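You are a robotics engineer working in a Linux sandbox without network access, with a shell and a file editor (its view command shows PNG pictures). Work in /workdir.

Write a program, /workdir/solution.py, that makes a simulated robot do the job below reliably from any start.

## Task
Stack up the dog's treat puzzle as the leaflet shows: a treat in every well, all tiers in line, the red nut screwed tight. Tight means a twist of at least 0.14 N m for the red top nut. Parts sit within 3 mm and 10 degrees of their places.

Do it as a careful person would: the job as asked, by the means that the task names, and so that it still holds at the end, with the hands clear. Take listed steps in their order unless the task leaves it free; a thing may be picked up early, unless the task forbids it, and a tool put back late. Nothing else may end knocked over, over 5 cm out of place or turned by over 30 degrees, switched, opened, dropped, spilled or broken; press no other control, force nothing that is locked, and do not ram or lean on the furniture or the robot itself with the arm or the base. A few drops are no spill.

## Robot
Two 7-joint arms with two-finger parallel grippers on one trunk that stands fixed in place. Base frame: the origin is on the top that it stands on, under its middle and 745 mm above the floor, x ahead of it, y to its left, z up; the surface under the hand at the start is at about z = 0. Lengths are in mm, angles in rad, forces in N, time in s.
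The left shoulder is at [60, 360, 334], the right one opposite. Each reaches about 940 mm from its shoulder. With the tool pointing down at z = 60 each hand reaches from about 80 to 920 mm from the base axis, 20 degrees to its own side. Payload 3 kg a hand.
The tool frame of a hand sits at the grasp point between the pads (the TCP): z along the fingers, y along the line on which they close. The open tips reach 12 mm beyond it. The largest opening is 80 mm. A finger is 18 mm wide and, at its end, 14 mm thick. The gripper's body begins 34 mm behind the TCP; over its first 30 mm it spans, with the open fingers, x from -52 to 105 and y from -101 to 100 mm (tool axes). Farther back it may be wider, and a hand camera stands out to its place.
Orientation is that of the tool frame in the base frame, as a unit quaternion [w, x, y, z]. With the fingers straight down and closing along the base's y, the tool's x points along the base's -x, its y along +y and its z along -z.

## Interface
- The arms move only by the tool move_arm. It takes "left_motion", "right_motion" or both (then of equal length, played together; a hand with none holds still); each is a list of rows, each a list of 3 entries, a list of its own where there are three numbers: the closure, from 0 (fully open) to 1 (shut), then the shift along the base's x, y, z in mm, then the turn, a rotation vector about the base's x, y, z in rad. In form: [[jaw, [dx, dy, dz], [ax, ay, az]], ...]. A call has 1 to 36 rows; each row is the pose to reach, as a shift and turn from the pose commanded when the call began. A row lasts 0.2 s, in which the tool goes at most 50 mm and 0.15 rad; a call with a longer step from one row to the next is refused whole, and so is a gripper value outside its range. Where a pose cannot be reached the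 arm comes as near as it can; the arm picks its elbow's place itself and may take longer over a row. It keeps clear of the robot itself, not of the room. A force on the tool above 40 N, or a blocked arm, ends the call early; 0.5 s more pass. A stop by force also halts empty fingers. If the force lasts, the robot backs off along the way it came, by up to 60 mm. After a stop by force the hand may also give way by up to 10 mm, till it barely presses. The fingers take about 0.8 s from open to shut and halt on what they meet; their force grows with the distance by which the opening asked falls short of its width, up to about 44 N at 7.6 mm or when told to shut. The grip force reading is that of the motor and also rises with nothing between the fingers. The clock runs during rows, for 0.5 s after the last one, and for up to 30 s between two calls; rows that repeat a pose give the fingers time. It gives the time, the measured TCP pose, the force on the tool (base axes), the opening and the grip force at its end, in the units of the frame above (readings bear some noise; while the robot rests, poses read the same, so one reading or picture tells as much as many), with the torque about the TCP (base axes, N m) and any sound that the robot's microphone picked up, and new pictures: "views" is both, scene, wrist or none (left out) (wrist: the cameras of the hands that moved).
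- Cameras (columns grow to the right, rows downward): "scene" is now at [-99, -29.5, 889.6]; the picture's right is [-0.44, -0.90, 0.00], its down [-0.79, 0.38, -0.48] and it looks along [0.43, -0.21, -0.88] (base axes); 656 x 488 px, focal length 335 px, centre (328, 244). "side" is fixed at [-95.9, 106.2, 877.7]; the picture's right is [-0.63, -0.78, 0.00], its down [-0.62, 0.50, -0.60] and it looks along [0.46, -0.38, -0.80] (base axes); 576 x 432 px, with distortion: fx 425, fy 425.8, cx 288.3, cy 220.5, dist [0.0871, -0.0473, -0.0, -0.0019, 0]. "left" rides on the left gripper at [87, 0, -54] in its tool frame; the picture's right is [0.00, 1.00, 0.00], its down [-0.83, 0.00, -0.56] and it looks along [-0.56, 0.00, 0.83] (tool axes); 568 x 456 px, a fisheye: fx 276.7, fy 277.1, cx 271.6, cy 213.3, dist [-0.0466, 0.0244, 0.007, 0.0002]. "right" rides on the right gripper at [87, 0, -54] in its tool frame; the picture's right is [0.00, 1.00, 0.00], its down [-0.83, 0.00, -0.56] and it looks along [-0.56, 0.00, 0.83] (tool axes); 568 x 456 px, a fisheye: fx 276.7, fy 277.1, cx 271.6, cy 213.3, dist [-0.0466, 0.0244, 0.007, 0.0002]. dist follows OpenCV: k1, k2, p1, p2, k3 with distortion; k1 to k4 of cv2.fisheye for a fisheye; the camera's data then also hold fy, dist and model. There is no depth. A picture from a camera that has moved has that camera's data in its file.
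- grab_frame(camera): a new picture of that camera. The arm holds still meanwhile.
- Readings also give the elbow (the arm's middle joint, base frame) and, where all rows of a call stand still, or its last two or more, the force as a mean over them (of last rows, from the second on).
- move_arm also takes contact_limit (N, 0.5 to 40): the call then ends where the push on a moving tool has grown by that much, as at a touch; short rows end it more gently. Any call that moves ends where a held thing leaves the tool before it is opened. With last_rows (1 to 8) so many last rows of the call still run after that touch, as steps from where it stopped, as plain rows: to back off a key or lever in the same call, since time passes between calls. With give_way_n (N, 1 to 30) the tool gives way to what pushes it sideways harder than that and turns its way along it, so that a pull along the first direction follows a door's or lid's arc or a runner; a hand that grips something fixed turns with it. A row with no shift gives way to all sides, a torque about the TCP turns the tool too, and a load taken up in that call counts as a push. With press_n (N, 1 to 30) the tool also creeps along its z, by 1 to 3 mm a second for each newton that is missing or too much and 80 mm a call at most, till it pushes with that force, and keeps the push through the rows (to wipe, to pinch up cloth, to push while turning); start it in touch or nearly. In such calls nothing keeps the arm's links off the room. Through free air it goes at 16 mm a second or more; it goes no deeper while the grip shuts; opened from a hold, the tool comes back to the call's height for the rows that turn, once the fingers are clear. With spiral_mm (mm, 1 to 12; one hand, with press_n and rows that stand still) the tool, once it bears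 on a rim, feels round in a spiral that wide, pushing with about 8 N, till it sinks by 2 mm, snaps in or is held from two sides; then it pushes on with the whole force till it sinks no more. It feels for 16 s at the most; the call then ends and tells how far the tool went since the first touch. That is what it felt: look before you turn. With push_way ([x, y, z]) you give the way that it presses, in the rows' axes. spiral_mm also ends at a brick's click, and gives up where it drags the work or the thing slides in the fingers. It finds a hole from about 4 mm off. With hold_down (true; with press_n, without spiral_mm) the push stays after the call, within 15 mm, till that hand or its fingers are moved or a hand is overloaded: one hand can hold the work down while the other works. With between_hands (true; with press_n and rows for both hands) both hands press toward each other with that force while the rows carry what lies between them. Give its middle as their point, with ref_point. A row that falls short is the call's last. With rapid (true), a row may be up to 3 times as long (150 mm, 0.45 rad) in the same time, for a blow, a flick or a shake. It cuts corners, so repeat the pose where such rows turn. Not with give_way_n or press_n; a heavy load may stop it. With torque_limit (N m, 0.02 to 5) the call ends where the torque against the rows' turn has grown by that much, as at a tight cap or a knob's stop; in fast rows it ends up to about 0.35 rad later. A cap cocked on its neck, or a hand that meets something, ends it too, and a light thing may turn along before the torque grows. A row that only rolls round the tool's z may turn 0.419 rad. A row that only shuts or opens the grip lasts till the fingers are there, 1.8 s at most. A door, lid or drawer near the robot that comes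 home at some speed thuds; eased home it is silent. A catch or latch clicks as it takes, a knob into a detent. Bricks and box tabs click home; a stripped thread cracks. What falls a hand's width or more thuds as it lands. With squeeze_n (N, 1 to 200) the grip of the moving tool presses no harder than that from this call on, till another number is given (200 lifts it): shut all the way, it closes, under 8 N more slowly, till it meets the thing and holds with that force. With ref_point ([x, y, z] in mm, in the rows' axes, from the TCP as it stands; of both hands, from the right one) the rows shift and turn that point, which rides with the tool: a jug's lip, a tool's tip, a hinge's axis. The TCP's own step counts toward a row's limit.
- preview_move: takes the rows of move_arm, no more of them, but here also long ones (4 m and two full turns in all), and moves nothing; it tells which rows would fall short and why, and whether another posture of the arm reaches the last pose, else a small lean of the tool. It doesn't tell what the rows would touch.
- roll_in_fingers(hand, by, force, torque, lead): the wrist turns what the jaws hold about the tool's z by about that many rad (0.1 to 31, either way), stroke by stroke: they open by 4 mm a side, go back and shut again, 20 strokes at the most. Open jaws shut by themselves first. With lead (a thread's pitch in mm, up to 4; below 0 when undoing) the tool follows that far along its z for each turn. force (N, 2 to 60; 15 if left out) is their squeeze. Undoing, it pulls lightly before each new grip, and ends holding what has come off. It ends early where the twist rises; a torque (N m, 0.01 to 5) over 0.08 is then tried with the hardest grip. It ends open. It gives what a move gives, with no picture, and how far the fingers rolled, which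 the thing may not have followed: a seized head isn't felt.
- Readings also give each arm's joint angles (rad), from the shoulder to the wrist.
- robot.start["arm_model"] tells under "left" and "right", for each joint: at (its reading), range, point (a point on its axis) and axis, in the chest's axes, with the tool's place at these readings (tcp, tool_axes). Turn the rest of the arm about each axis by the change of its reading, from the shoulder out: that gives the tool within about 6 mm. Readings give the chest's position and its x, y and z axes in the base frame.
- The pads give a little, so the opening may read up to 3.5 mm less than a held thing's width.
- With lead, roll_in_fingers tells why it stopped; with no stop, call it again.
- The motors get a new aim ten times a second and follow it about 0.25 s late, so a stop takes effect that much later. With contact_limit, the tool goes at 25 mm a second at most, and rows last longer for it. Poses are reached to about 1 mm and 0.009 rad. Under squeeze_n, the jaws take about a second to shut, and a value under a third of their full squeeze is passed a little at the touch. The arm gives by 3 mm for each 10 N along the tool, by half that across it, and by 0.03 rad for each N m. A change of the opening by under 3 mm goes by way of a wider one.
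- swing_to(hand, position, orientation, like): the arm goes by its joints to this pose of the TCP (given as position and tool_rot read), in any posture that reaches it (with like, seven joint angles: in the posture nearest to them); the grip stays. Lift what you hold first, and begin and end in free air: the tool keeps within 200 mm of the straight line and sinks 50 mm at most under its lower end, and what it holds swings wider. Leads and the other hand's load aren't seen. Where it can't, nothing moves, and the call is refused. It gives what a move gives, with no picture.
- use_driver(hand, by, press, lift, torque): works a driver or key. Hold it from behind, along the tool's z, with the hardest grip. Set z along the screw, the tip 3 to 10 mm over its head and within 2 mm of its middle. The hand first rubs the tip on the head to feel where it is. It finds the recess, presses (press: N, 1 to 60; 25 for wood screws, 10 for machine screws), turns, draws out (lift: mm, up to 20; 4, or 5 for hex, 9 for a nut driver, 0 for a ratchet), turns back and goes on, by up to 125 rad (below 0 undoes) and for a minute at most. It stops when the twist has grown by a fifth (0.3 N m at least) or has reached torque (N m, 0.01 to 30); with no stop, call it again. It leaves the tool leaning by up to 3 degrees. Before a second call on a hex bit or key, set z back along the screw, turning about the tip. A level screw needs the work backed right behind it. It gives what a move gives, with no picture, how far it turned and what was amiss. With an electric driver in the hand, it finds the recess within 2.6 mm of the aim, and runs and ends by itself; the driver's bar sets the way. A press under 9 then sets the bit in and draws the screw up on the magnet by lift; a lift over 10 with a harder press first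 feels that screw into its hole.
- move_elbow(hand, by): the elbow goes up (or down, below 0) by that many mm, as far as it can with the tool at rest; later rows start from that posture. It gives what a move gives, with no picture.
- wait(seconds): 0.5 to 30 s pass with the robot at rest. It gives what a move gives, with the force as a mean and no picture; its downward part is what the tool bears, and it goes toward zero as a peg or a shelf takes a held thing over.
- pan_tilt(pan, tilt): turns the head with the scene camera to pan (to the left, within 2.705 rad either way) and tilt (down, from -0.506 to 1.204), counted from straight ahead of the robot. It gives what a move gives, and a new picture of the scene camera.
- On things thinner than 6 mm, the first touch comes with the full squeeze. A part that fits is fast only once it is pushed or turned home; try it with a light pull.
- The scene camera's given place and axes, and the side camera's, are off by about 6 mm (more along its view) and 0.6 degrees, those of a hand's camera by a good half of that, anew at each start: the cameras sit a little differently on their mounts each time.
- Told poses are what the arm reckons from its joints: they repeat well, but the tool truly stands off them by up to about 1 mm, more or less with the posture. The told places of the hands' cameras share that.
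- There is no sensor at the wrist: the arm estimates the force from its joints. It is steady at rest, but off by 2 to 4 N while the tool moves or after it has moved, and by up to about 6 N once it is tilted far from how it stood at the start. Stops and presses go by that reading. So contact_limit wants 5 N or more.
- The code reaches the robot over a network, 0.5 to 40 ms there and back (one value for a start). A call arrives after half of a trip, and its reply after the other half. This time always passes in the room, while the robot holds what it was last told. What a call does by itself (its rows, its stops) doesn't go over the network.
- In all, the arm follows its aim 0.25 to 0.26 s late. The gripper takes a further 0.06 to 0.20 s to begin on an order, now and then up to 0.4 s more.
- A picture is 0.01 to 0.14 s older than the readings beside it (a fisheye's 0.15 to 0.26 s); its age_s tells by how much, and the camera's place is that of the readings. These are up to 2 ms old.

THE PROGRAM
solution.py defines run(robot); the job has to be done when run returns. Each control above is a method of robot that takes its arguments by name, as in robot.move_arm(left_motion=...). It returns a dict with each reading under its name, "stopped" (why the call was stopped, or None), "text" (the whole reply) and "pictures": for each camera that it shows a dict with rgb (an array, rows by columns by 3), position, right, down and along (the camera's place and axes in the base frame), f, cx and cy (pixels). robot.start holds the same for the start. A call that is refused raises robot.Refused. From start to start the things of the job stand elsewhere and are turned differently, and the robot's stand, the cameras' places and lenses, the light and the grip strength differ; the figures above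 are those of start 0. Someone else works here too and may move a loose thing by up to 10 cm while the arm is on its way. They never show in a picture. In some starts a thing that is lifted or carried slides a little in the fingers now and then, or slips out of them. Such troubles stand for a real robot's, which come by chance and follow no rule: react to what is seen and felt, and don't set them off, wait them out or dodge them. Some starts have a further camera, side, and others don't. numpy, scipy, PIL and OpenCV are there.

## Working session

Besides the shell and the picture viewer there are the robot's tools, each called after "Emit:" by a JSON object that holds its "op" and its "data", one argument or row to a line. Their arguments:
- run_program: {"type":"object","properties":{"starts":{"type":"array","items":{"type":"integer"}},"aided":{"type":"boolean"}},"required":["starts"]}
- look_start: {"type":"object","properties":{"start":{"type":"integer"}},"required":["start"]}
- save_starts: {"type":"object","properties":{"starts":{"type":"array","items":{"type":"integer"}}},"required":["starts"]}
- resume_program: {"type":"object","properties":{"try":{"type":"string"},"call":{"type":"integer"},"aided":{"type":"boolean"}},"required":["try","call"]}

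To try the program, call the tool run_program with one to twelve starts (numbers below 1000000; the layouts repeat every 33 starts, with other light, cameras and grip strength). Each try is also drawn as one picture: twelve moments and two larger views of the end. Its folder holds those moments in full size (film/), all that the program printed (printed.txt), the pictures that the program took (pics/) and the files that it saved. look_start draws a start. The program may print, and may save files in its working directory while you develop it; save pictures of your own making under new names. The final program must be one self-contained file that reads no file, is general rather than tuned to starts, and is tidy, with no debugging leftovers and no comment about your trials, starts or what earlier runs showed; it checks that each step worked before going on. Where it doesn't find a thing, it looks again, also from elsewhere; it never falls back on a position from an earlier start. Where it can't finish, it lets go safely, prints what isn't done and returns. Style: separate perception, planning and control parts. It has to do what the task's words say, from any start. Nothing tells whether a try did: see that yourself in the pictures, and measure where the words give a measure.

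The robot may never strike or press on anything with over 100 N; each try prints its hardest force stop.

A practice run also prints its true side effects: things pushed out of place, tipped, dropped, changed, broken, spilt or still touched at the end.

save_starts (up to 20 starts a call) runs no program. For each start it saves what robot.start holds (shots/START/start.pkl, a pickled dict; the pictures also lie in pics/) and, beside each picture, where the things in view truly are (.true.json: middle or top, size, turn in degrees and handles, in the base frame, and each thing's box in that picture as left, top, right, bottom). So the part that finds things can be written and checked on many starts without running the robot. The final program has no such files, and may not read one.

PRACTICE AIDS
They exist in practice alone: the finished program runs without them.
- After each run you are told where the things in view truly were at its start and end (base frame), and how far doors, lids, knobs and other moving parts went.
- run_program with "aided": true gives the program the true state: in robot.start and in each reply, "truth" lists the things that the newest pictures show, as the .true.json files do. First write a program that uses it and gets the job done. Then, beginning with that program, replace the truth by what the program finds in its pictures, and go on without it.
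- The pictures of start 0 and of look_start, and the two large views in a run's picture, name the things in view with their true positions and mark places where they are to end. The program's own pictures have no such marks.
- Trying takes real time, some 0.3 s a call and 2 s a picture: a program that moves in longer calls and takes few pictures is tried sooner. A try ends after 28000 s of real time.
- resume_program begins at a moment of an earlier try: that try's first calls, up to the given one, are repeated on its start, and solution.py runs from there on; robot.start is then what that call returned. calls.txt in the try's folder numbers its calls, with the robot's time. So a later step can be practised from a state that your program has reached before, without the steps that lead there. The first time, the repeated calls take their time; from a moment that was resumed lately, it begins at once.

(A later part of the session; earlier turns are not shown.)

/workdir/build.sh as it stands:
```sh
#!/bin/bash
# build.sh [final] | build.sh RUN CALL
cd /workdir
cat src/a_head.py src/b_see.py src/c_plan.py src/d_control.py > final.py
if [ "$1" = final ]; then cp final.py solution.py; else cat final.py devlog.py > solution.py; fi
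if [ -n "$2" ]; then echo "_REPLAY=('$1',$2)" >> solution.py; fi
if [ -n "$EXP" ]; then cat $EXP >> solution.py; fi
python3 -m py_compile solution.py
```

```bash
cd /workdir && sed -n 1,400p src/c_plan.py
```

```text
# ======================================================================================
# Planning
# ======================================================================================

def tool_axes(yaw, pitch=0.0):
    """Fingers down, the camera looking toward yaw; pitch lifts the camera's side."""
    return about_z(yaw) @ np.diag([-1.0, 1.0, -1.0]) @ about_y(pitch)


def balls(points, radius=0.0):
    points = np.asarray(points, float).reshape(-1, 3)
    return np.column_stack([points, np.broadcast_to(radius, len(points))])


class Arm:
    """The kinematics of one arm."""
    UPPER, FORE, WRIST = np.array([82.5, 0, 316]), np.array([-82.5, 0, 384]), np.array([-88.0, 0, 207])
    SPAN = 810.0  # from the shoulder to the last joint
    RADII = np.array([62, 62, 68, 68, 62, 62, 62, 60, 55, 55, 55, 55], float)

    def __init__(self, start, hand):
        model = start["arm_model"][hand]
        self.shoulder = np.add(model["point"][0], start["chest position"])
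        self.low, self.high = np.array(model["range"], float).T
        self.signs = np.ones(7)
        self.signs[::2] = np.sign(model["axis"][0][2])

    def chain(self, posture):
        """The tool's pose, and balls that enclose the links."""
        q = np.asarray(posture) * self.signs
        upper = about_z(q[0]) @ about_y(q[1]) @ about_z(q[2])
        fore = upper @ about_y(q[3])
        last = fore @ about_z(q[4]) @ about_y(q[5])
        elbow = self.shoulder + upper @ self.UPPER
        wrist = elbow + fore @ self.FORE
        pivot = about_z(q[0]) @ (0, 58, 0)
        centres = [self.shoulder + pivot, self.shoulder - pivot,
                   self.shoulder + upper @ (0, 0, 120), self.shoulder + upper @ (0, 0, 220),
                   elbow + upper @ (0, 50, 0), elbow + upper @ (0, -50, 0),
                   elbow + fore @ (-82.5, 0, 110), elbow + fore @ (-82.5, 0, 240),
                   wrist + last @ (0, 50, 0), wrist + last @ (0, -50, 0),
                   wrist + last @ (-88, 0, -25), wrist + last @ (-88, 0, 45)]
        return frame(last @ about_z(q[6]), wrist + last @ self.WRIST), balls(centres, self.RADII)

    def postures(self, tool):
        """Postures that give this tool pose, for a row of angles of the last joint."""
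        q7 = np.linspace(self.low[6], self.high[6], 200) * self.signs[6]
        last = tool[:3, :3] @ about_z(-q7)
        span = tool[:3, 3] - last @ self.WRIST - self.shoulder
        a, b = np.linalg.norm(self.UPPER), np.linalg.norm(self.FORE)
        straight = np.arctan2(self.UPPER[0], self.UPPER[2]) - np.arctan2(self.FORE[0], self.FORE[2])
        found = []
        with np.errstate(invalid="ignore"):
            q4 = straight + np.arccos(((span ** 2).sum(1) - a * a - b * b) / (2 * a * b))
            in_fore = about_y(-q4) @ self.UPPER + self.FORE
            in_last = np.einsum("nji,nj->ni", last, span)
            bend = np.arccos(in_fore[:, 2] / np.hypot(in_last[:, 0], in_last[:, 2]))
            for way in (1, -1):
                q6 = way * bend - np.arctan2(in_last[:, 0], in_last[:, 2])
                bent = np.einsum("nij,nj->ni", about_y(q6), in_last)
                q5 = np.arctan2(in_fore[:, 1], in_fore[:, 0]) - np.arctan2(bent[:, 1], bent[:, 0])
                upper = last @ about_y(-q6) @ about_z(-q5) @ about_y(-q4)
                for s in (1, -1):
                    q1 = np.arctan2(s * upper[:, 1, 2], s * upper[:, 0, 2])
                    q3 = np.arctan2(s * upper[:, 2, 1], -s * upper[:, 2, 0])
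                    found.append(np.stack([q1, s * np.arccos(upper[:, 2, 2]), q3, q4, q5, q6, q7], 1))
            q = (np.concatenate(found) * self.signs - self.low) % (2 * np.pi) + self.low
            return q[(self.slack(q) > 0.06) & (np.abs(q[:, 2]) < 1.5) & (np.abs(q[:, 4]) < 2.0)]

    def slack(self, postures):
        return np.minimum(postures - self.low, self.high - postures).min(-1)

    def strain(self, postures):
        """Low for a posture with the elbow up, a straight forearm and room in each joint."""
        room = np.minimum(postures - self.low, self.high - postures)
        crowded = (np.maximum(0.45 - room, 0) ** 2).sum(-1) * 9
        twists = np.abs(postures[..., [2, 4]])
        return crowded + twists @ (0.5, 0.4) + np.maximum(twists - 0.9, 0) @ (5, 3)

    def nearest(self, tool, posture):
        """The posture for a nearby tool pose that this one leads to, or None."""
        found = self.postures(tool)
        if not len(found):
            return None
        steps = np.linalg.norm(found - posture, axis=1)
        return found[steps.argmin()] if steps.min() < 1.2 else None

    def foot(self):
        x, y = self.shoulder[:2]
        column = [(x + dx, y, z) for z in (0, 35, 70, 105) for dx in (0, -70)]
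        neck = [(x, y, z) for z in (170, 205, 240, 275)]
        return np.vstack([balls(column, 98), balls(neck, 70)])

    def body(self, posture):
        """Balls that enclose the whole arm and its hand."""
        tool, links = self.chain(posture)
        hand = [(0, y, z) for y in (-60, 0, 60) for z in (-20, -70, -125)] + [(70, 0, -70)]
        return np.vstack([links, balls(carry(tool, hand), 52)])


def trunk_balls():
    foot = [(36 * np.cos(a), 36 * np.sin(a), z) for a in np.arange(16) * np.pi / 8 for z in (12, 38)]
    plate = [(x, y, 96) for x in range(-114, 67, 12) for y in (-20, -7, 7, 20)]
    heights = np.arange(60, 880, 20)
    pole = np.stack([np.interp(heights, (120, 430, 890), (0, -70, -100)), 0 * heights, heights], 1)
    return np.vstack([balls(foot, 20), balls(plate, 11), balls(pole, np.where(heights < 90, 36, 26))])


def leaflet_balls():
    xs = np.linspace(-LEAFLET_WIDTH / 2, LEAFLET_WIDTH / 2, 29)
    sheet = [(x, LEAFLET_LEAN * t, LEAFLET_HEIGHT * t) for x in xs for t in np.linspace(0, 1, 21)]
    prop = [(x, y, z) for x in xs[[0, -1]] for y in np.linspace(20, LEAFLET_DEPTH, 10)
            for z in np.arange(0, min(y / LEAFLET_LEAN, 0.9) * LEAFLET_HEIGHT, 25)]
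    return balls(sheet + prop, 5)


def furniture_balls():
    """The fridge behind the leaflet and the counter at the table's end, in the leaflet's frame."""
    fridge_plan = [(x, 305) for x in range(-270, 500, 70)] + [(-270, y) for y in range(375, 700, 70)]
    fridge = [(x, y, z) for x, y in fridge_plan for z in range(60, 900, 70)]
    counter = [(x, y, z) for y in range(-470, 300, 70) for x, z in ((520, 60), (520, 125), (600, 125))]
    return balls(fridge + counter, 80)


class Obstacles:
    """Everything that one arm has to keep clear of, as balls over the board and the table."""
    PLENTY = 35.0
    WRIST_TO_SHOULDER = 170.0  # what the robot keeps between one arm's wrist and the other's shoulder
    SKINS = {shape: shape.skin() for shape in (TREAT, TIER, COVER, NUT, PLATE, BOSS)}
    BACKDROP = np.vstack([leaflet_balls(), furniture_balls()])

    def __init__(self, world, other_arm, stand, without=None, stack=True):
        self.world, self.other_shoulder = world, other_arm[:2, :3]
        tall = [other_arm, stand, balls(carry(world.leaflet, self.BACKDROP[:, :3]), self.BACKDROP[:, 3])]
        for shape, offset in BASE[2:]:
            zs = np.arange(shape.height / 2 - shape.radius + 1, -shape.height / 2, -3.0)
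            tall.append(balls(carry(world.base @ offset, np.outer(zs, UP)), shape.radius))
        solids = [(part.shape, part.pose) for part in world.parts
                  if part is not without and (stack or not part.seated)]
        if stack:
            solids += [(shape, world.base @ offset) for shape, offset in BASE[:2]]
        self.tall = np.vstack(tall)
        self.balls = np.vstack(tall + [balls(carry(pose, self.SKINS[shape])) for shape, pose in solids])

    def room(self, tool, boxes):
        """The least distance from boxes in the tool's frame to anything that stands on the table."""
        local, radii = (self.balls[:, :3] - tool[:3, 3]) @ tool[:3, :3], self.balls[:, 3]
        out = np.maximum(boxes[:, 0].min(0) - local, local - boxes[:, 1].max(0))
        near = np.maximum(np.maximum(out[:, 0], out[:, 1]), out[:, 2]) < radii + self.PLENTY
        local = local[near].T[:, None]
        out = np.maximum(np.maximum(boxes[:, 0].T[..., None] - local, local - boxes[:, 1].T[..., None]), 0)
        return (np.sqrt((out * out).sum(0).min(0)) - radii[near]).min(initial=self.PLENTY)

    def height(self, tool, boxes):
        """The least height of boxes in the tool's frame over the board or the table."""
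        corners = carry(tool, box_corners(boxes).reshape(-1, 3))
        return (corners[:, 2] - self.world.ground(corners, margin=2.0)).min()

    def room_along(self, poses, boxes, least):
        """The least room on a way down, or None if that is too little."""
        if self.height(poses[-1], boxes) < min(least, 1.5):
            return None
        if len(poses) == 2:
            poses = [poses[0] * (1 - share) + poses[1] * share for share in (0.0, 0.3, 0.55, 0.8, 1.0)]
        room = self.PLENTY
        for pose in poses[::-1]:
            room = min(room, self.room(pose, boxes))
            if room < least:
                return None
        return room

    def room_for_links(self, links):
        moving = links[3:]
        distance = cdist(moving[:, :3], self.tall[:, :3]) - self.tall[:, 3]
        wrist = cdist(links[8:10, :3], self.other_shoulder).min() - self.WRIST_TO_SHOULDER
        return min((distance.min(1) - moving[:, 3]).min(), (moving[:, 2] - moving[:, 3]).min() - 50, wrist)


@dataclass(frozen=True)
class Handling:
    """How a kind of part is gripped."""
    grip_height: float  # of the point between the pads, over the part's middle
    squeeze: float  # N


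HANDLING = {TREAT: Handling(4.5, 5), TIER: Handling(-1, 200), COVER: Handling(1.5, 200), NUT: Handling(0, 15)}
PAD = 8.0  # from the TCP to the point between the pads
HOVER = 85.0
RELAY_COST = 6.0
LEVEL_ENOUGH = np.radians(10)
PITCH_RANGE = np.radians((-28, 48))
PITCHES = np.radians((0, 15, -15, 30, 44))
STEEP_VIEWS, SLANT_VIEWS = (34, 17, 0), (0,)  # the hand's pitch in degrees; at 34 its camera looks straight down
YAWS = np.arange(24) * np.pi / 12
SLAB_OFFSETS = (0, 15, -15, 28, -28, 39, -39, 46, -46, 52, -52)  # of the pads from a slab's middle
END_OFFSET = 43  # beyond it, a slab's end can swing through under the palm
PARKED = {"left": np.array([0.96, -0.7, 0, 2.5, 0, 1.34, 0.0]),
          "right": np.array([-1.95, -0.15, 0.3, 2.35, 0, 0.94, -0.8])}


@dataclass
class Reach:
    """A way in for one hand: it swings to the first pose, and goes straight on through the others."""
    hand: str
    poses: list
    posture: np.ndarray
    cost: float


@dataclass
class Grip:
    tool: np.ndarray
    in_hand: np.ndarray  # the part's pose in the tool's frame, once the fingers have closed
    opening: float  # of the fingers as they come down
    square: bool  # whether the part will sit true enough to be seated
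    plumb: bool = False  # whether the hand comes straight down, and not along its fingers

    def off(self, by):
        """The tool's pose on its way in."""
        return raised(self.tool, by) if self.plumb else backed(self.tool, by)


@dataclass
class Stroke:
    """The fingertips come down on a part and draw it along."""
    reach: Reach
    opening: float
    way: np.ndarray
    cost: float


@dataclass
class Pick:
    part: Part
    grip: Grip
    reach: Reach
    to_seat: bool  # else the part has to be laid down and gripped anew
    cost: float


def backed(tool, by):
    return tool @ shift(z=-by)


def other_hand(hand):
    return HANDS[1 - HANDS.index(hand)]


def load_boxes(shape, in_hand):
    rims = shape.rims()
    slices = np.array_split(carry(in_hand, rims[rims[:, 0].argsort()]), 8 if shape.half else 1)
    return np.array([[points.min(0), points.max(0)] for points in slices])


def gap_between(part, other):
    return other.shape.outside(carry(inverse(other.pose) @ part.pose, part.shape.rims())).min()


def cheapest(candidates, evaluate):
    """The cheapest result of evaluate, given (lower bound of the cost, candidate) pairs."""
    best = None
    for bound, candidate in sorted(candidates, key=lambda pair: pair[0]):
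        if best is not None and bound >= best.cost - 0.45:
            break
        result = evaluate(candidate)
        if result is not None:
            result.cost += bound
            if best is None or result.cost < best.cost:
                best = result
    return best


def detour(exits, stations, passable):
    """Postures that lead by way of one or two stations from the first of a pair of exits to the last; or None."""
    firsts, lasts = ([*{id(pair[end]): pair[end] for pair in exits}.values()][:8] for end in (0, 1))
    paths = [[first] for first in firsts]
    for _ in range(2):
        longer, unreached = [], []
        for station in stations:
            path = next((path for path in paths if passable(path[-1], station)), None)
            if path is None:
                unreached.append(station)
                continue
            longer.append(path + [station])
            for last in lasts:
                if passable(station, last):
                    return path + [station, last]
        paths, stations = longer[:20], unreached
    return None


def slab_grips(part):
    """(cost, pose of the pads, the part's pose between them, whether that is sure) across a slab's width,
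    or across its thickness if it lies on its side. One that is upside down is best taken by its end.
    The pads give enough to leave a slab as it lies, if they lean only a little."""
    shape = part.shape
    for quarters in range(4):
        rolled = frame(turn((quarters * np.pi / 2, 0, 0)))
        face = part.pose @ rolled
        roll = np.arctan2(face[2, 1], face[2, 2])
        leans = {0.0, *np.round(np.array([0.0, 0.08, -0.08]) - roll, 2), round(-roll / 2, 2)} if abs(roll) < 1 else ()
        for lean, yaw, offset, pitch in product(leans, (0, np.pi), SLAB_OFFSETS, PITCHES):
            leant, slight = face @ frame(turn((lean, 0, 0))), abs(lean) < 0.09
            tips = (FINGER_REACH - PAD) * np.cos(pitch) + 9 * abs(np.sin(pitch))
            height = 12 if quarters % 2 else max(HANDLING[shape].grip_height, tips + 2.2 - shape.height / 2)
            pads = leant @ frame(tool_axes(yaw, pitch), (offset * np.cos(yaw), 0, height + 25 * abs(lean)))
            cost = abs(offset) / 40 + 3 * abs(pitch)
            if quarters == 2:
                cost = 2 + 6 * (PITCHES.max() - pitch) if offset > END_OFFSET and pitch > 0.5 else cost + 7
            yield cost + 8 * abs(lean), pads, part.pose if slight else leant @ rolled.T, slight and not quarters


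def round_grips(part):
    """The same for a treat or the nut. One that lies askew is taken so that it can be righted, if possible."""
    middle = part.pose[:3, 3]
    if tilt_of(part.pose) < LEVEL_ENOUGH:
        for yaw, pitch, roll in product(YAWS, PITCHES, (0, 0.2, -0.2)):
            axes = tool_axes(yaw, pitch) @ turn((roll, 0, 0))
            pads = frame(axes, middle + UP * HANDLING[part.shape].grip_height)
            yield 4 * abs(pitch) + 8 * abs(roll), pads, frame(about_z(yaw), middle), not roll
        for yaw, pitch in product(YAWS, np.radians((-20, -25, -30, 40, 46, 51))):
            off_middle = about_z(yaw) @ (5 * np.sign(pitch), 0, HANDLING[part.shape].grip_height + 0.5)
            pads = frame(tool_axes(yaw, pitch), middle + off_middle)
            yield 2 + 2 * abs(pitch), pads, frame(about_z(yaw), middle), False
        return
    lean, tilt = np.arctan2(part.pose[1, 2], part.pose[0, 2]), tilt_of(part.pose)
    places = ((0, 1.5), (4.5, 1.5), (-4.5, 1.5), (0, 6), (0, 12))
    for yaw, pitch, (along, up) in product(lean + YAWS, np.radians((0, -10, -18, -27, 15, 30, 42, 47)), places):
        askew = wrap(lean - yaw, np.pi) * (slope_of(part.pose) > LEVEL_ENOUGH)
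        if up > 2 and abs(askew) < 1.3 or along and abs(askew) > 0.3:
            continue
        settled = frame(about_z(-askew * (abs(askew) < 0.6)) @ part.pose[:3, :3], middle)
        pads = frame(tool_axes(yaw, pitch), middle + about_z(yaw) @ (along, 0, up))
        left = abs(righting(part.shape, inverse(pads) @ settled)[1])
        rights_it = abs(askew) < 0.6 and left < max(np.radians(35), tilt - np.radians(50))
        cost = 4 * (left - max(0, tilt - np.pi / 2)) + 5 * abs(askew) if rights_it else 7 + abs(np.sin(2 * askew))
        yield cost + abs(pitch) + (abs(along) + up) / 5, pads, settled, False


def grips(part):
    """(cost, grip) for the ways to take hold of a part. In a narrow place the fingers open less, or
    come down to one side and draw the part over as they close."""
    found = []
    for cost, pads, settled, square in (slab_grips if part.shape.half else round_grips)(part):
        in_hand = inverse(backed(pads, PAD)) @ settled
        width = part.shape.height if on_edge(part.shape, in_hand) else 2 * part.shape.radius
        for more, spare, aside in ((0, 16, 0), (0.8, 8, 0), (1.6, 24, 8), (1.6, 24, -8)):
            found.append((cost + more, Grip(pads @ shift(0, aside, -PAD), in_hand, width + spare, square)))
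        if abs(pads[2, 0]) > 0.3:
            found.append((cost + 1, Grip(backed(pads, PAD), in_hand, width + 10, square, plumb=True)))
    return found


def touches(face, yaws, pitches, fingers):
    """(cost, grip) for the ways to set fingertips on the middle of a face. fingers gives pairs of
    the opening, and the place between or under the tips along the tool's y."""
    for yaw, pitch, (opening, aside) in product(yaws, pitches, fingers):
        axes = tool_axes(yaw, pitch)
        lowest_edge = axes @ (-9 * np.sign(pitch), aside, FINGER_REACH)
        yield 3 * abs(pitch), Grip(face @ frame(axes, -lowest_edge), None, opening, False, plumb=True)


def on_edge(shape, in_hand):
    """Whether it is a slab that is held across its thickness."""
    return shape.half and abs(in_hand[1, 2]) > 0.7


def righting(shape, in_hand):
    """The tool's pitch that brings a held part nearest to level, and the tilt that is left."""
    if shape.half:
        needed = wrap(np.arctan2(in_hand[2, 0], in_hand[0, 0]), np.pi)
    else:
        needed = np.arctan2(in_hand[0, 2], -in_hand[2, 2])
    pitch = np.clip(needed, *PITCH_RANGE)
    return pitch, needed - pitch


def way_down(shape, in_hand, spot, yaw):
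    """Tool poses that set a held part down on a spot. A slab on edge is leant so that it settles top up."""
    lean = 0.6 * np.sign(in_hand[1, 2]) * bool(on_edge(shape, in_hand))
    tool = frame(turn(about_z(yaw)[:, 0] * lean) @ tool_axes(yaw, righting(shape, in_hand)[0]))
    corners = carry(tool, box_corners(hand_boxes(2 * shape.radius + 12)))
    held = tool @ in_hand
    lowest = min(carry(held, shape.rims())[:, 2].min(), corners[..., 2].min() - 1.5)
    tool[:3, 3] = spot - (held[0, 3], held[1, 3], lowest - 0.5)
    return [raised(tool, 45), tool]


def way_over(shape, in_hand, spot, yaw):
    """Tool poses that turn over a slab held by its end. Its far end is set down past the upright, and
    it pivots between the pads as they come down along an arc, which widens so that it cannot jam."""
    pads, end, steep = carry(inverse(in_hand), PAD * UP), shape.half + shape.radius, np.radians(70)
    lever = np.array([-abs(pads[0]) - end, 0, pads[2] + shape.height / 2])
    first = (0, steep, righting(shape, in_hand)[0] + steep - np.pi)
    arc = []
    for wider, rise, pitch in np.linspace(first, (10, 0.05, -0.15), 9):
        point = spot + about_z(yaw) @ (about_y(rise) @ lever + (end - wider, 0, 0.5))
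        arc.append(backed(frame(tool_axes(yaw, pitch), point), PAD))
```

```bash
cd /workdir && sed -n 400,775p src/c_plan.py
```

```text
        arc.append(backed(frame(tool_axes(yaw, pitch), point), PAD))
    return [raised(arc[0], 30), *arc]


def seat_poses(step, seat, in_hand):
    """Tool poses that hold a part at its seat, or over it where the fingers cannot follow."""
    shape = SHAPES[step.kind]
    tools = [seat @ frame(about_z(yaw)) @ inverse(in_hand) for yaw in ((0, np.pi) if shape.half else YAWS)]
    if shape is not TREAT:
        return tools
    rim = seat[2, 3] - TREAT.height / 2 + WELL_DEPTH
    tips = box_corners(hand_boxes(2 * TREAT.radius)[:4]).reshape(-1, 3)
    return [raised(tool, rim + 1.5 - carry(tool, tips)[:, 2].min()) for tool in tools]


class Planner:
    """Chooses hands, grips, postures and routes. The idle arm is taken to be parked."""

    def __init__(self, start, world):
        self.world = world
        self.arms = {hand: Arm(start, hand) for hand in HANDS}
        self.stand = np.vstack([trunk_balls()] + [arm.foot() for arm in self.arms.values()])
        self.banned = []  # (hand, tool pose) that the robot failed to reach

    def obstacles(self, hand, without=None, idle=None, stack=True, swinging=False):
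        """The robot wants more room between its arms in a swing than in a straight move."""
        other = other_hand(hand)
        body = self.arms[other].body(PARKED[other] if idle is None else idle) + (0, 0, 0, 55 if swinging else 17)
        shoulder = balls(self.arms[hand].shoulder, 110)
        return Obstacles(self.world, body, np.vstack([self.stand, shoulder]), without, stack)

    def reach(self, hand, poses, boxes, obstacles, least=3.0):
        """The best posture for a way through these poses, or None."""
        arm = self.arms[hand]
        if any(h == hand and np.abs(pose - end)[:3, :3].max() < 0.2 and np.linalg.norm((pose - end)[:3, 3]) < 25
               for h, pose in self.banned for end in poses):
            return None
        if np.linalg.norm(carry(poses[-1], -arm.WRIST * UP) - arm.shoulder) > arm.SPAN:
            return None
        room = obstacles.room_along(poses, boxes, least)
        if room is None:
            return None
        postures = arm.postures(poses[-1])
        strain = arm.strain(postures)
        tried = []
        for index in np.argsort(strain):
            last = postures[index]
            if any(np.linalg.norm(last - before) < 0.35 for before in tried):
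                continue
            if len(tried) == 8:
                break
            tried.append(last)
            back = [last]
            for pose in poses[-2::-1]:
                back.append(arm.nearest(pose, back[-1]))
                if back[-1] is None:
                    break
            else:
                link_room = min(obstacles.room_for_links(arm.chain(posture)[1]) for posture in back)
                if link_room > 2:
                    tightness = 0.25 * max(0, least + 7 - room) + 0.04 * max(0, 35 - link_room)
                    return Reach(hand, poses, back[-1], arm.strain(np.array(back)).max() + tightness)
        return None

    # ---- looking ----

    def viewpoint(self, hand, point, distance, unlike, pitches):
        """A pose from which the hand's camera looks down on a point, from a new side if it can."""
        obstacles, boxes = self.obstacles(hand, swinging=True), hand_boxes(FULL_OPENING)
        candidates = []
        for yaw in YAWS:
            for pitch in np.radians(pitches):
                axes = tool_axes(yaw, pitch)
                camera = np.asarray(point) - axes @ CAMERA_AXIS * distance
                sight = np.linspace(camera, point, 12)[:7]
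                if (cdist(sight, obstacles.tall[:, :3]) > obstacles.tall[:, 3] + 5).all():
                    alike = sum(max(0, np.cos(yaw - used) + 0.4) ** 2 for used in unlike)
                    candidates.append((0.6 - pitch + alike, frame(axes, camera - axes @ CAMERA_PLACE)))
        return cheapest(candidates, lambda tool: self.reach(hand, [tool], boxes, obstacles, least=30))

    def lookout(self, reach, part):
        """A posture beside the top of a way down, from which a held slab does not hide the stack."""
        arm, top = self.arms[reach.hand], reach.poses[0]
        obstacles, boxes = self.obstacles(reach.hand), hand_boxes(2 * part.shape.radius + 10)
        found = [self.straight(arm, reach.posture, top[:3, 1] * aside + UP * 10, boxes, obstacles, 10)
                 for aside in (85, -85)]
        return min((posture for posture in found if posture is not None), key=arm.strain, default=reach.posture)

    # ---- picking and placing ----

    def grasp(self, hand, grip, obstacles, least=3.0):
        return self.reach(hand, [grip.off(HOVER), grip.tool], hand_boxes(grip.opening), obstacles, least)

    def adjust(self, pick, before):
        """Fits a pick to a part whose pose was thought to be another. Returns whether it still suits."""
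        part, grip, hand = pick.part, pick.grip, pick.reach.hand
        axis_moved = (slope_of if part.shape is TREAT else tilt_of)(inverse(before) @ part.pose)
        if apart(before, part.pose) > 25 or axis_moved > (0.08 if part.shape.half else 0.2):
            return False
        change = part.pose @ inverse(before) if part.shape.half else shift(*(part.pose - before)[:3, 3])
        grip.tool = change @ grip.tool
        pick.reach.poses = [grip.off(HOVER), grip.tool]
        return self.obstacles(hand, part).room_along(pick.reach.poses, hand_boxes(grip.opening), 0.1) is not None

    def placing(self, hand, part, step, in_hand, near=None):
        """The way down to a step's seat with the part in the hand."""
        if abs(righting(part.shape, in_hand)[0]) > np.radians(3 if part.shape is NUT else 20) and near is None:
            return None
        seat, obstacles = self.world.seat(step), self.obstacles(hand, part, stack=False)
        boxes = hand_boxes(2 * part.shape.radius + 10)
        clear = self.world.base[2, 3] + POST_TOP + 14
        candidates = []
        for tool in seat_poses(step, seat, in_hand):
            above = max(30.0, clear + part.shape.height / 2 - (tool @ in_hand)[2, 3])
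            turning = 0 if near is None else np.linalg.norm(turn_between(near, tool))
            post_hides = tool[:2, 0] @ unit((self.world.base - seat)[:2, 3]) > 0.8
            candidates.append((turning * (0.2 if near is None else 1.0) + post_hides, [raised(tool, above), tool]))
        return cheapest(candidates, lambda poses: self.reach(hand, poses, boxes, obstacles, least=2.0))

    def direct_pick(self, part, step, busy, limit=RELAY_COST):
        """The best grip with which one hand can bring the part all the way to its seat."""
        obstacles = {hand: self.obstacles(hand, part) for hand in HANDS}
        placings = {}

        def evaluate(candidate):
            hand, grip = candidate
            key = (hand, tuple(np.round(grip.in_hand, 2).ravel() + 0.0))
            reach = placings.get(key, True) and self.grasp(hand, grip, obstacles[hand])
            if reach and key not in placings:
                placings[key] = self.placing(hand, part, step, grip.in_hand)
            return reach and placings[key] and Pick(part, grip, reach, True, reach.cost + placings[key].cost)

        return cheapest([(cost + 0.3 * (hand != busy), (hand, grip)) for cost, grip in grips(part)
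                         for hand in HANDS if grip.square and cost < limit], evaluate)

    def any_pick(self, part, busy, limit=np.inf):
        obstacles = {hand: self.obstacles(hand, part) for hand in HANDS}
        least = 1.2 if self.world.off_base(part) < 0 else 3.0

        def evaluate(candidate):
            hand, grip = candidate
            reach = self.grasp(hand, grip, obstacles[hand], least)
            return reach and Pick(part, grip, reach, False, reach.cost + RELAY_COST)

        return cheapest([(cost + 0.3 * (hand != busy), (hand, grip))
                         for cost, grip in grips(part) for hand in HANDS if cost < limit], evaluate)

    def pick(self, step, busy):
        """What to take next for a step, with which hand and how. Parts on the base go first, then
        those beside it, before the stack grows."""
        rings = ([], [], [])
        for part in sorted(self.world.loose(step.kind), key=self.crowding):
            rings[np.digitize(self.world.off_base(part), (0, 70))].append(part)
        return next(filter(None, (self.best_pick(parts, step, busy) for parts in rings)), None)

    def best_pick(self, parts, step, busy):
        picks = []
        for choose in (lambda part: self.direct_pick(part, step, busy), lambda part: self.any_pick(part, busy)):
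            for part in parts:
                picks += filter(None, [choose(part)])
                if picks and picks[-1].cost < 2.5:
                    break
            if any(pick.cost < RELAY_COST + 1 for pick in picks):
                break
        return min(picks, key=lambda pick: pick.cost, default=None)

    def stroke(self, found, way, obstacles, boxes=hand_boxes):
        """The best of these (cost, hand, grip) with which the fingertips can go the given way."""
        def evaluate(candidate):
            hand, grip = candidate
            first, last = (self.reach(hand, [raised(tool, HOVER), tool], boxes(grip.opening), obstacles[hand])
                           for tool in (grip.tool, shift(*way) @ grip.tool))
            return first and last and Stroke(first, grip.opening, way, first.cost)

        return cheapest([(cost, (hand, grip)) for cost, hand, grip in found], evaluate)

    def nudge(self, well, treat, busy):
        """A stroke that brings a treat to the middle of its well, with one finger in the well and
        the other beside the stack."""
        way = (well - treat)[:3, 3] * (1, 1, 0)
        face = shift(*-way * min(1.0, 4.5 / max(np.linalg.norm(way), 0.1))) @ raised(well, TREAT.height / 2)
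        found = [(cost + 0.3 * (hand != busy), hand, grip)
                 for cost, grip in touches(face, YAWS, (0.0,), [(50, 32)]) for hand in HANDS]
        obstacles = {hand: self.obstacles(hand) for hand in HANDS}
        return self.stroke(found, way, obstacles, lambda opening: hand_boxes(opening)[1:])

    def drag(self, part, busy):
        """A stroke that draws a part to where it can be gripped, or None."""
        pose, shape = part.pose, part.shape
        obstacles = {hand: self.obstacles(hand, part) for hand in HANDS}
        pitches = np.radians((0, -15, -30, 25, 48))
        if shape.half:
            top = (pose if pose[2, 2] > 0 else turned_over(pose)) @ shift(z=shape.height / 2)
            found = [(cost + abs(x) / 50, grip) for x in (0, WELL_X, -WELL_X)
                     for cost, grip in touches(top @ shift(x), YAWS, pitches, [(30, 0)])]
        else:
            top = level(*pose[:2, 3], 2 * pose[2, 3] - part.foot)
            found = touches(top, YAWS, pitches, [(0, 0), (60, 37), (60, -37)])
        found = [(cost + 0.3 * (hand != busy), hand, grip) for cost, grip in found for hand in HANDS
                 if self.grasp(hand, grip, obstacles[hand])]
        for way in self.free_ways(part, obstacles[busy]) if found else ():
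            part.pose = shift(*way) @ pose
            pick = self.any_pick(part, busy, limit=2.0 if tilt_of(pose) < 0.5 else 9.0)
            part.pose = pose
            stroke = pick and pick.cost < RELAY_COST + 4 + 6 * tilt_of(pose) and self.stroke(found, way, obstacles)
            if stroke:
                return stroke
        return None

    def free_ways(self, part, obstacles):
        """Level shifts, the short ones first, by which a part neither meets a thing nor has to climb."""
        world, pose = self.world, part.pose
        rims = carry(pose, part.shape.rims())
        low = obstacles.balls[obstacles.balls[:, 2] - obstacles.balls[:, 3] < rims[:, 2].max()]
        farthest_out = max(-20.0, world.off_board(pose[:3, 3]) + 30 * (part.foot < 3))

        def gap(way):
            return (cdist(rims + way, low[:, :3]) - low[:, 3]).min()

        def under_board(way):
            return (world.ground(rims + way, 1.0) > rims[:, 2] + 3).sum()

        for far, angle in product((25, 45, 70, 100), YAWS):
            way = about_z(yaw_of(world.board) + angle)[:, 0] * far
            climbs = under_board(way) > under_board(0) and not 0.05 < slope_of(pose) < 0.8
            meets = min(gap(way * share) for share in (0.2, 0.4, 0.6, 0.8, 1.0)) < min(5.0, gap(0) - 0.5)
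            if not climbs and not meets and world.off_board(pose[:3, 3] + way) <= farthest_out:
                yield way

    def clearing_pick(self, parts, busy):
        """A pick of a neighbour without which one of these parts could be gripped."""
        world = self.world
        pairs = [(gap_between(part, other), k, part, other)
                 for k, (part, other) in enumerate(product(parts, world.loose())) if other is not part]
        for gap, _, part, other in sorted(pairs)[:4]:
            world.parts.remove(other)
            helps = gap < 70 and self.any_pick(part, busy)
            world.parts.append(other)
            pick = helps and self.any_pick(other, busy)
            if pick:
                return pick
        return None

    def crowding(self, part):
        """The gap to the nearest large thing, so that what lies in its way goes first."""
        large = [(other.shape, other.pose) for other in self.world.loose() if other.shape is not TREAT]
        large.append((PLATE, self.world.base))
        return min(shape.outside(carry(inverse(pose), part.pose[:3, 3])) for shape, pose in large)

    def free_spots(self, shape, obstacles):
        """Level poses on the board where a part would lie free, the best first."""
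        world, spots = self.world, []
        for x, y in product(np.arange(-280, 281, 20), np.arange(-130, 131, 20)):
            middle = carry(world.board, (x, y, 0))
            near = obstacles.balls[np.linalg.norm(obstacles.balls[:, :2] - middle[:2], axis=1) < 260]
            near = near[near[:, 2] - near[:, 3] < 150]
            for yaw in YAWS[:12:2] if shape.half else (0.0,):
                spot = level(*middle, yaw)
                gap = (shape.outside(carry(inverse(spot), near[:, :3])) - near[:, 3]).min(initial=60)
                inset = -world.off_board(carry(spot, shape.outline(12)[0])).max()
                if gap > 14 and inset > (3 if shape.half else 25):
                    spots.append((0.06 * max(0, 50 - gap) + apart(spot, world.base) / 400, spot))
        return [spot for _, spot in sorted(spots, key=lambda pair: pair[0])]

    def laying(self, hand, part, in_hand, step=None):
        """The way down to a free spot on the board, from which the step can be done if one is given.
        A slab that is upside down is turned over on the way, if it is held by its end."""
        shape, obstacles = part.shape, self.obstacles(hand, part)
        boxes, spots = hand_boxes(2 * shape.radius + 12), self.free_spots(shape, obstacles)
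        by_its_end = shape.half and in_hand[0, 3] > 0 and abs(carry(inverse(in_hand), PAD * UP)[0]) > END_OFFSET
        choices = [(way_over, spot) for spot in spots[:300] if by_its_end and in_hand[2, 2] > 0.3]
        for way, spot in choices + [(way_down, spot) for spot in spots[:60]]:
            yaws = (yaw_of(spot), yaw_of(spot) + np.pi) if shape.half else YAWS[::2]
            reach = cheapest([(0.0, way(shape, in_hand, spot[:3, 3], yaw)) for yaw in yaws],
                             lambda poses: self.reach(hand, poses, boxes, obstacles, least=5))
            if reach and reach.cost < 4 and (step is None or self.leads_on(part, spot, step, hand)):
                return reach
        return None

    def still_free(self, reach, load):
        """Whether a way down to a spot on the board has stayed free, for the hand and its load."""
        boxes = np.vstack([hand_boxes(2 * load.part.shape.radius + 12), load_boxes(load.part.shape, load.in_hand)])
        return self.obstacles(reach.hand).room(reach.poses[1], boxes) > 2

    def leads_on(self, part, lying, step, hand):
        pose = part.pose
        part.pose = raised(lying, part.shape.height / 2)
        pick = self.direct_pick(part, step, hand, limit=1.5)
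        part.pose = pose
        return pick is not None and pick.cost < 4

    # ---- getting there ----

    def route(self, hand, start, goal, boxes, idle=None, refused=()):
        """(whether to swing or go straight, posture) for each leg of a free way, or None.
        The hand goes straight out of a narrow place and straight into one, and swings in between."""
        arm = self.arms[hand]
        close, wide = (self.obstacles(hand, idle=idle, swinging=swinging) for swinging in (False, True))

        def passable(*swing):
            was_refused = any(np.abs(np.subtract(swing, other)).max() < 0.15 for other in refused)
            return not was_refused and self.swing_is_free(arm, *swing, boxes, wide)

        exits = []
        for pair in islice(self.exits(arm, start, goal, boxes, close, wide), 60):
            exits.append(pair)
            if passable(*pair):
                stops = pair
                break
        else:
            stops = detour(exits, self.stations(arm, (start + goal) / 2, boxes, wide), passable)
        if stops is None:
            return None
        return ([(False, stops[0])] * (stops[0] is not start) + [(True, posture) for posture in stops[1:]]
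                + [(False, goal)] * (stops[-1] is not goal))

    def exits(self, arm, start, goal, boxes, close, wide):
        """Pairs of postures in free air, a straight move from the start and from the goal; the nearest first."""
        ends = [arm.chain(start)[0], arm.chain(goal)[0]]
        needed = [min(20.0, room - 1, 0.7 * room) for room in (close.room(tool, boxes) for tool in ends)]

        @cache
        def exit_of(end, way):
            posture = (start, goal)[end]
            if any(way):
                posture = self.straight(arm, posture, np.array(way), boxes, close, needed[end])
            return posture if posture is not None and self.is_free(arm, posture, boxes, wide, 14) else None

        asides = [(0, 0)] + [(far * np.cos(yaw), far * np.sin(yaw)) for far in (70, 150) for yaw in YAWS[::3]]
        heights = min(tool[2, 3] for tool in ends) + np.array([0, 40, 80, 130, 190, 260, 340])
        choices = sorted(product(heights, asides, asides), key=lambda c: c[0] + 1.2 * np.hypot(*zip(*c[1:])).sum())
        ways = [tuple((*aside, (height - tool[2, 3]) * (height - tool[2, 3] > 15)) for aside, tool in zip(both, ends))
                for height, *both in choices]
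        for out, back in dict.fromkeys(ways):
            if exit_of(0, out) is not None and exit_of(1, back) is not None:
                yield exit_of(0, out), exit_of(1, back)

    def stations(self, arm, like, boxes, obstacles):
        """Postures in the free air over the board, those most like a given one first."""
        places = carry(self.world.board, [*product((-210, -70, 70, 210), (-90, 40), (200, 310))])
        found = [arm.postures(frame(tool_axes(yaw), place)) for place, yaw in product(places, YAWS[::3])]
        best = [postures[arm.strain(postures).argmin()] for postures in found if len(postures)]
        free = [posture for posture in best if self.is_free(arm, posture, boxes, obstacles, 30)]
        return sorted(free, key=lambda posture: np.linalg.norm(posture - like))

    @staticmethod
    def is_free(arm, posture, boxes, obstacles, needed):
        tool, links = arm.chain(posture)
        return (obstacles.height(tool, boxes) >= needed and obstacles.room(tool, boxes) >= needed
                and obstacles.room_for_links(links) >= 0)

    def straight(self, arm, posture, way, boxes, obstacles, needed):
        """The posture at the end of a straight move, or None if that is not free."""
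        tool = arm.chain(posture)[0]
        count = int(np.linalg.norm(way) / 25) + 1
        for k in range(1, count + 1):
            posture = arm.nearest(shift(*way * k / count) @ tool, posture)
            if posture is None or not self.is_free(arm, posture, boxes, obstacles, needed):
                return None
        return posture

    def swing_is_free(self, arm, start, goal, boxes, obstacles):
        ends = np.array([arm.chain(q)[0][:3, 3] for q in (start, goal)])
        line = np.linspace(*ends, 20)
        count = int(np.clip(np.abs(goal - start).max() / 0.07 + np.linalg.norm(ends[1] - ends[0]) / 30, 4, 60))
        postures = np.linspace(start, goal, count + 2)[1:-1]
        for posture in (*postures[::4], *np.delete(postures, np.s_[::4], 0)):
            place = arm.chain(posture)[0][:3, 3]
            strays = place[2] < ends[:, 2].min() - 40 or np.linalg.norm(line - place, axis=1).min() > 185
            if strays or not self.is_free(arm, posture, boxes, obstacles, 14):
                return False
        return True
```

```bash
cd /workdir && ./build.sh final && cmp final.py solution.py && wc -l solution.py
```

```text
2343 solution.py
```

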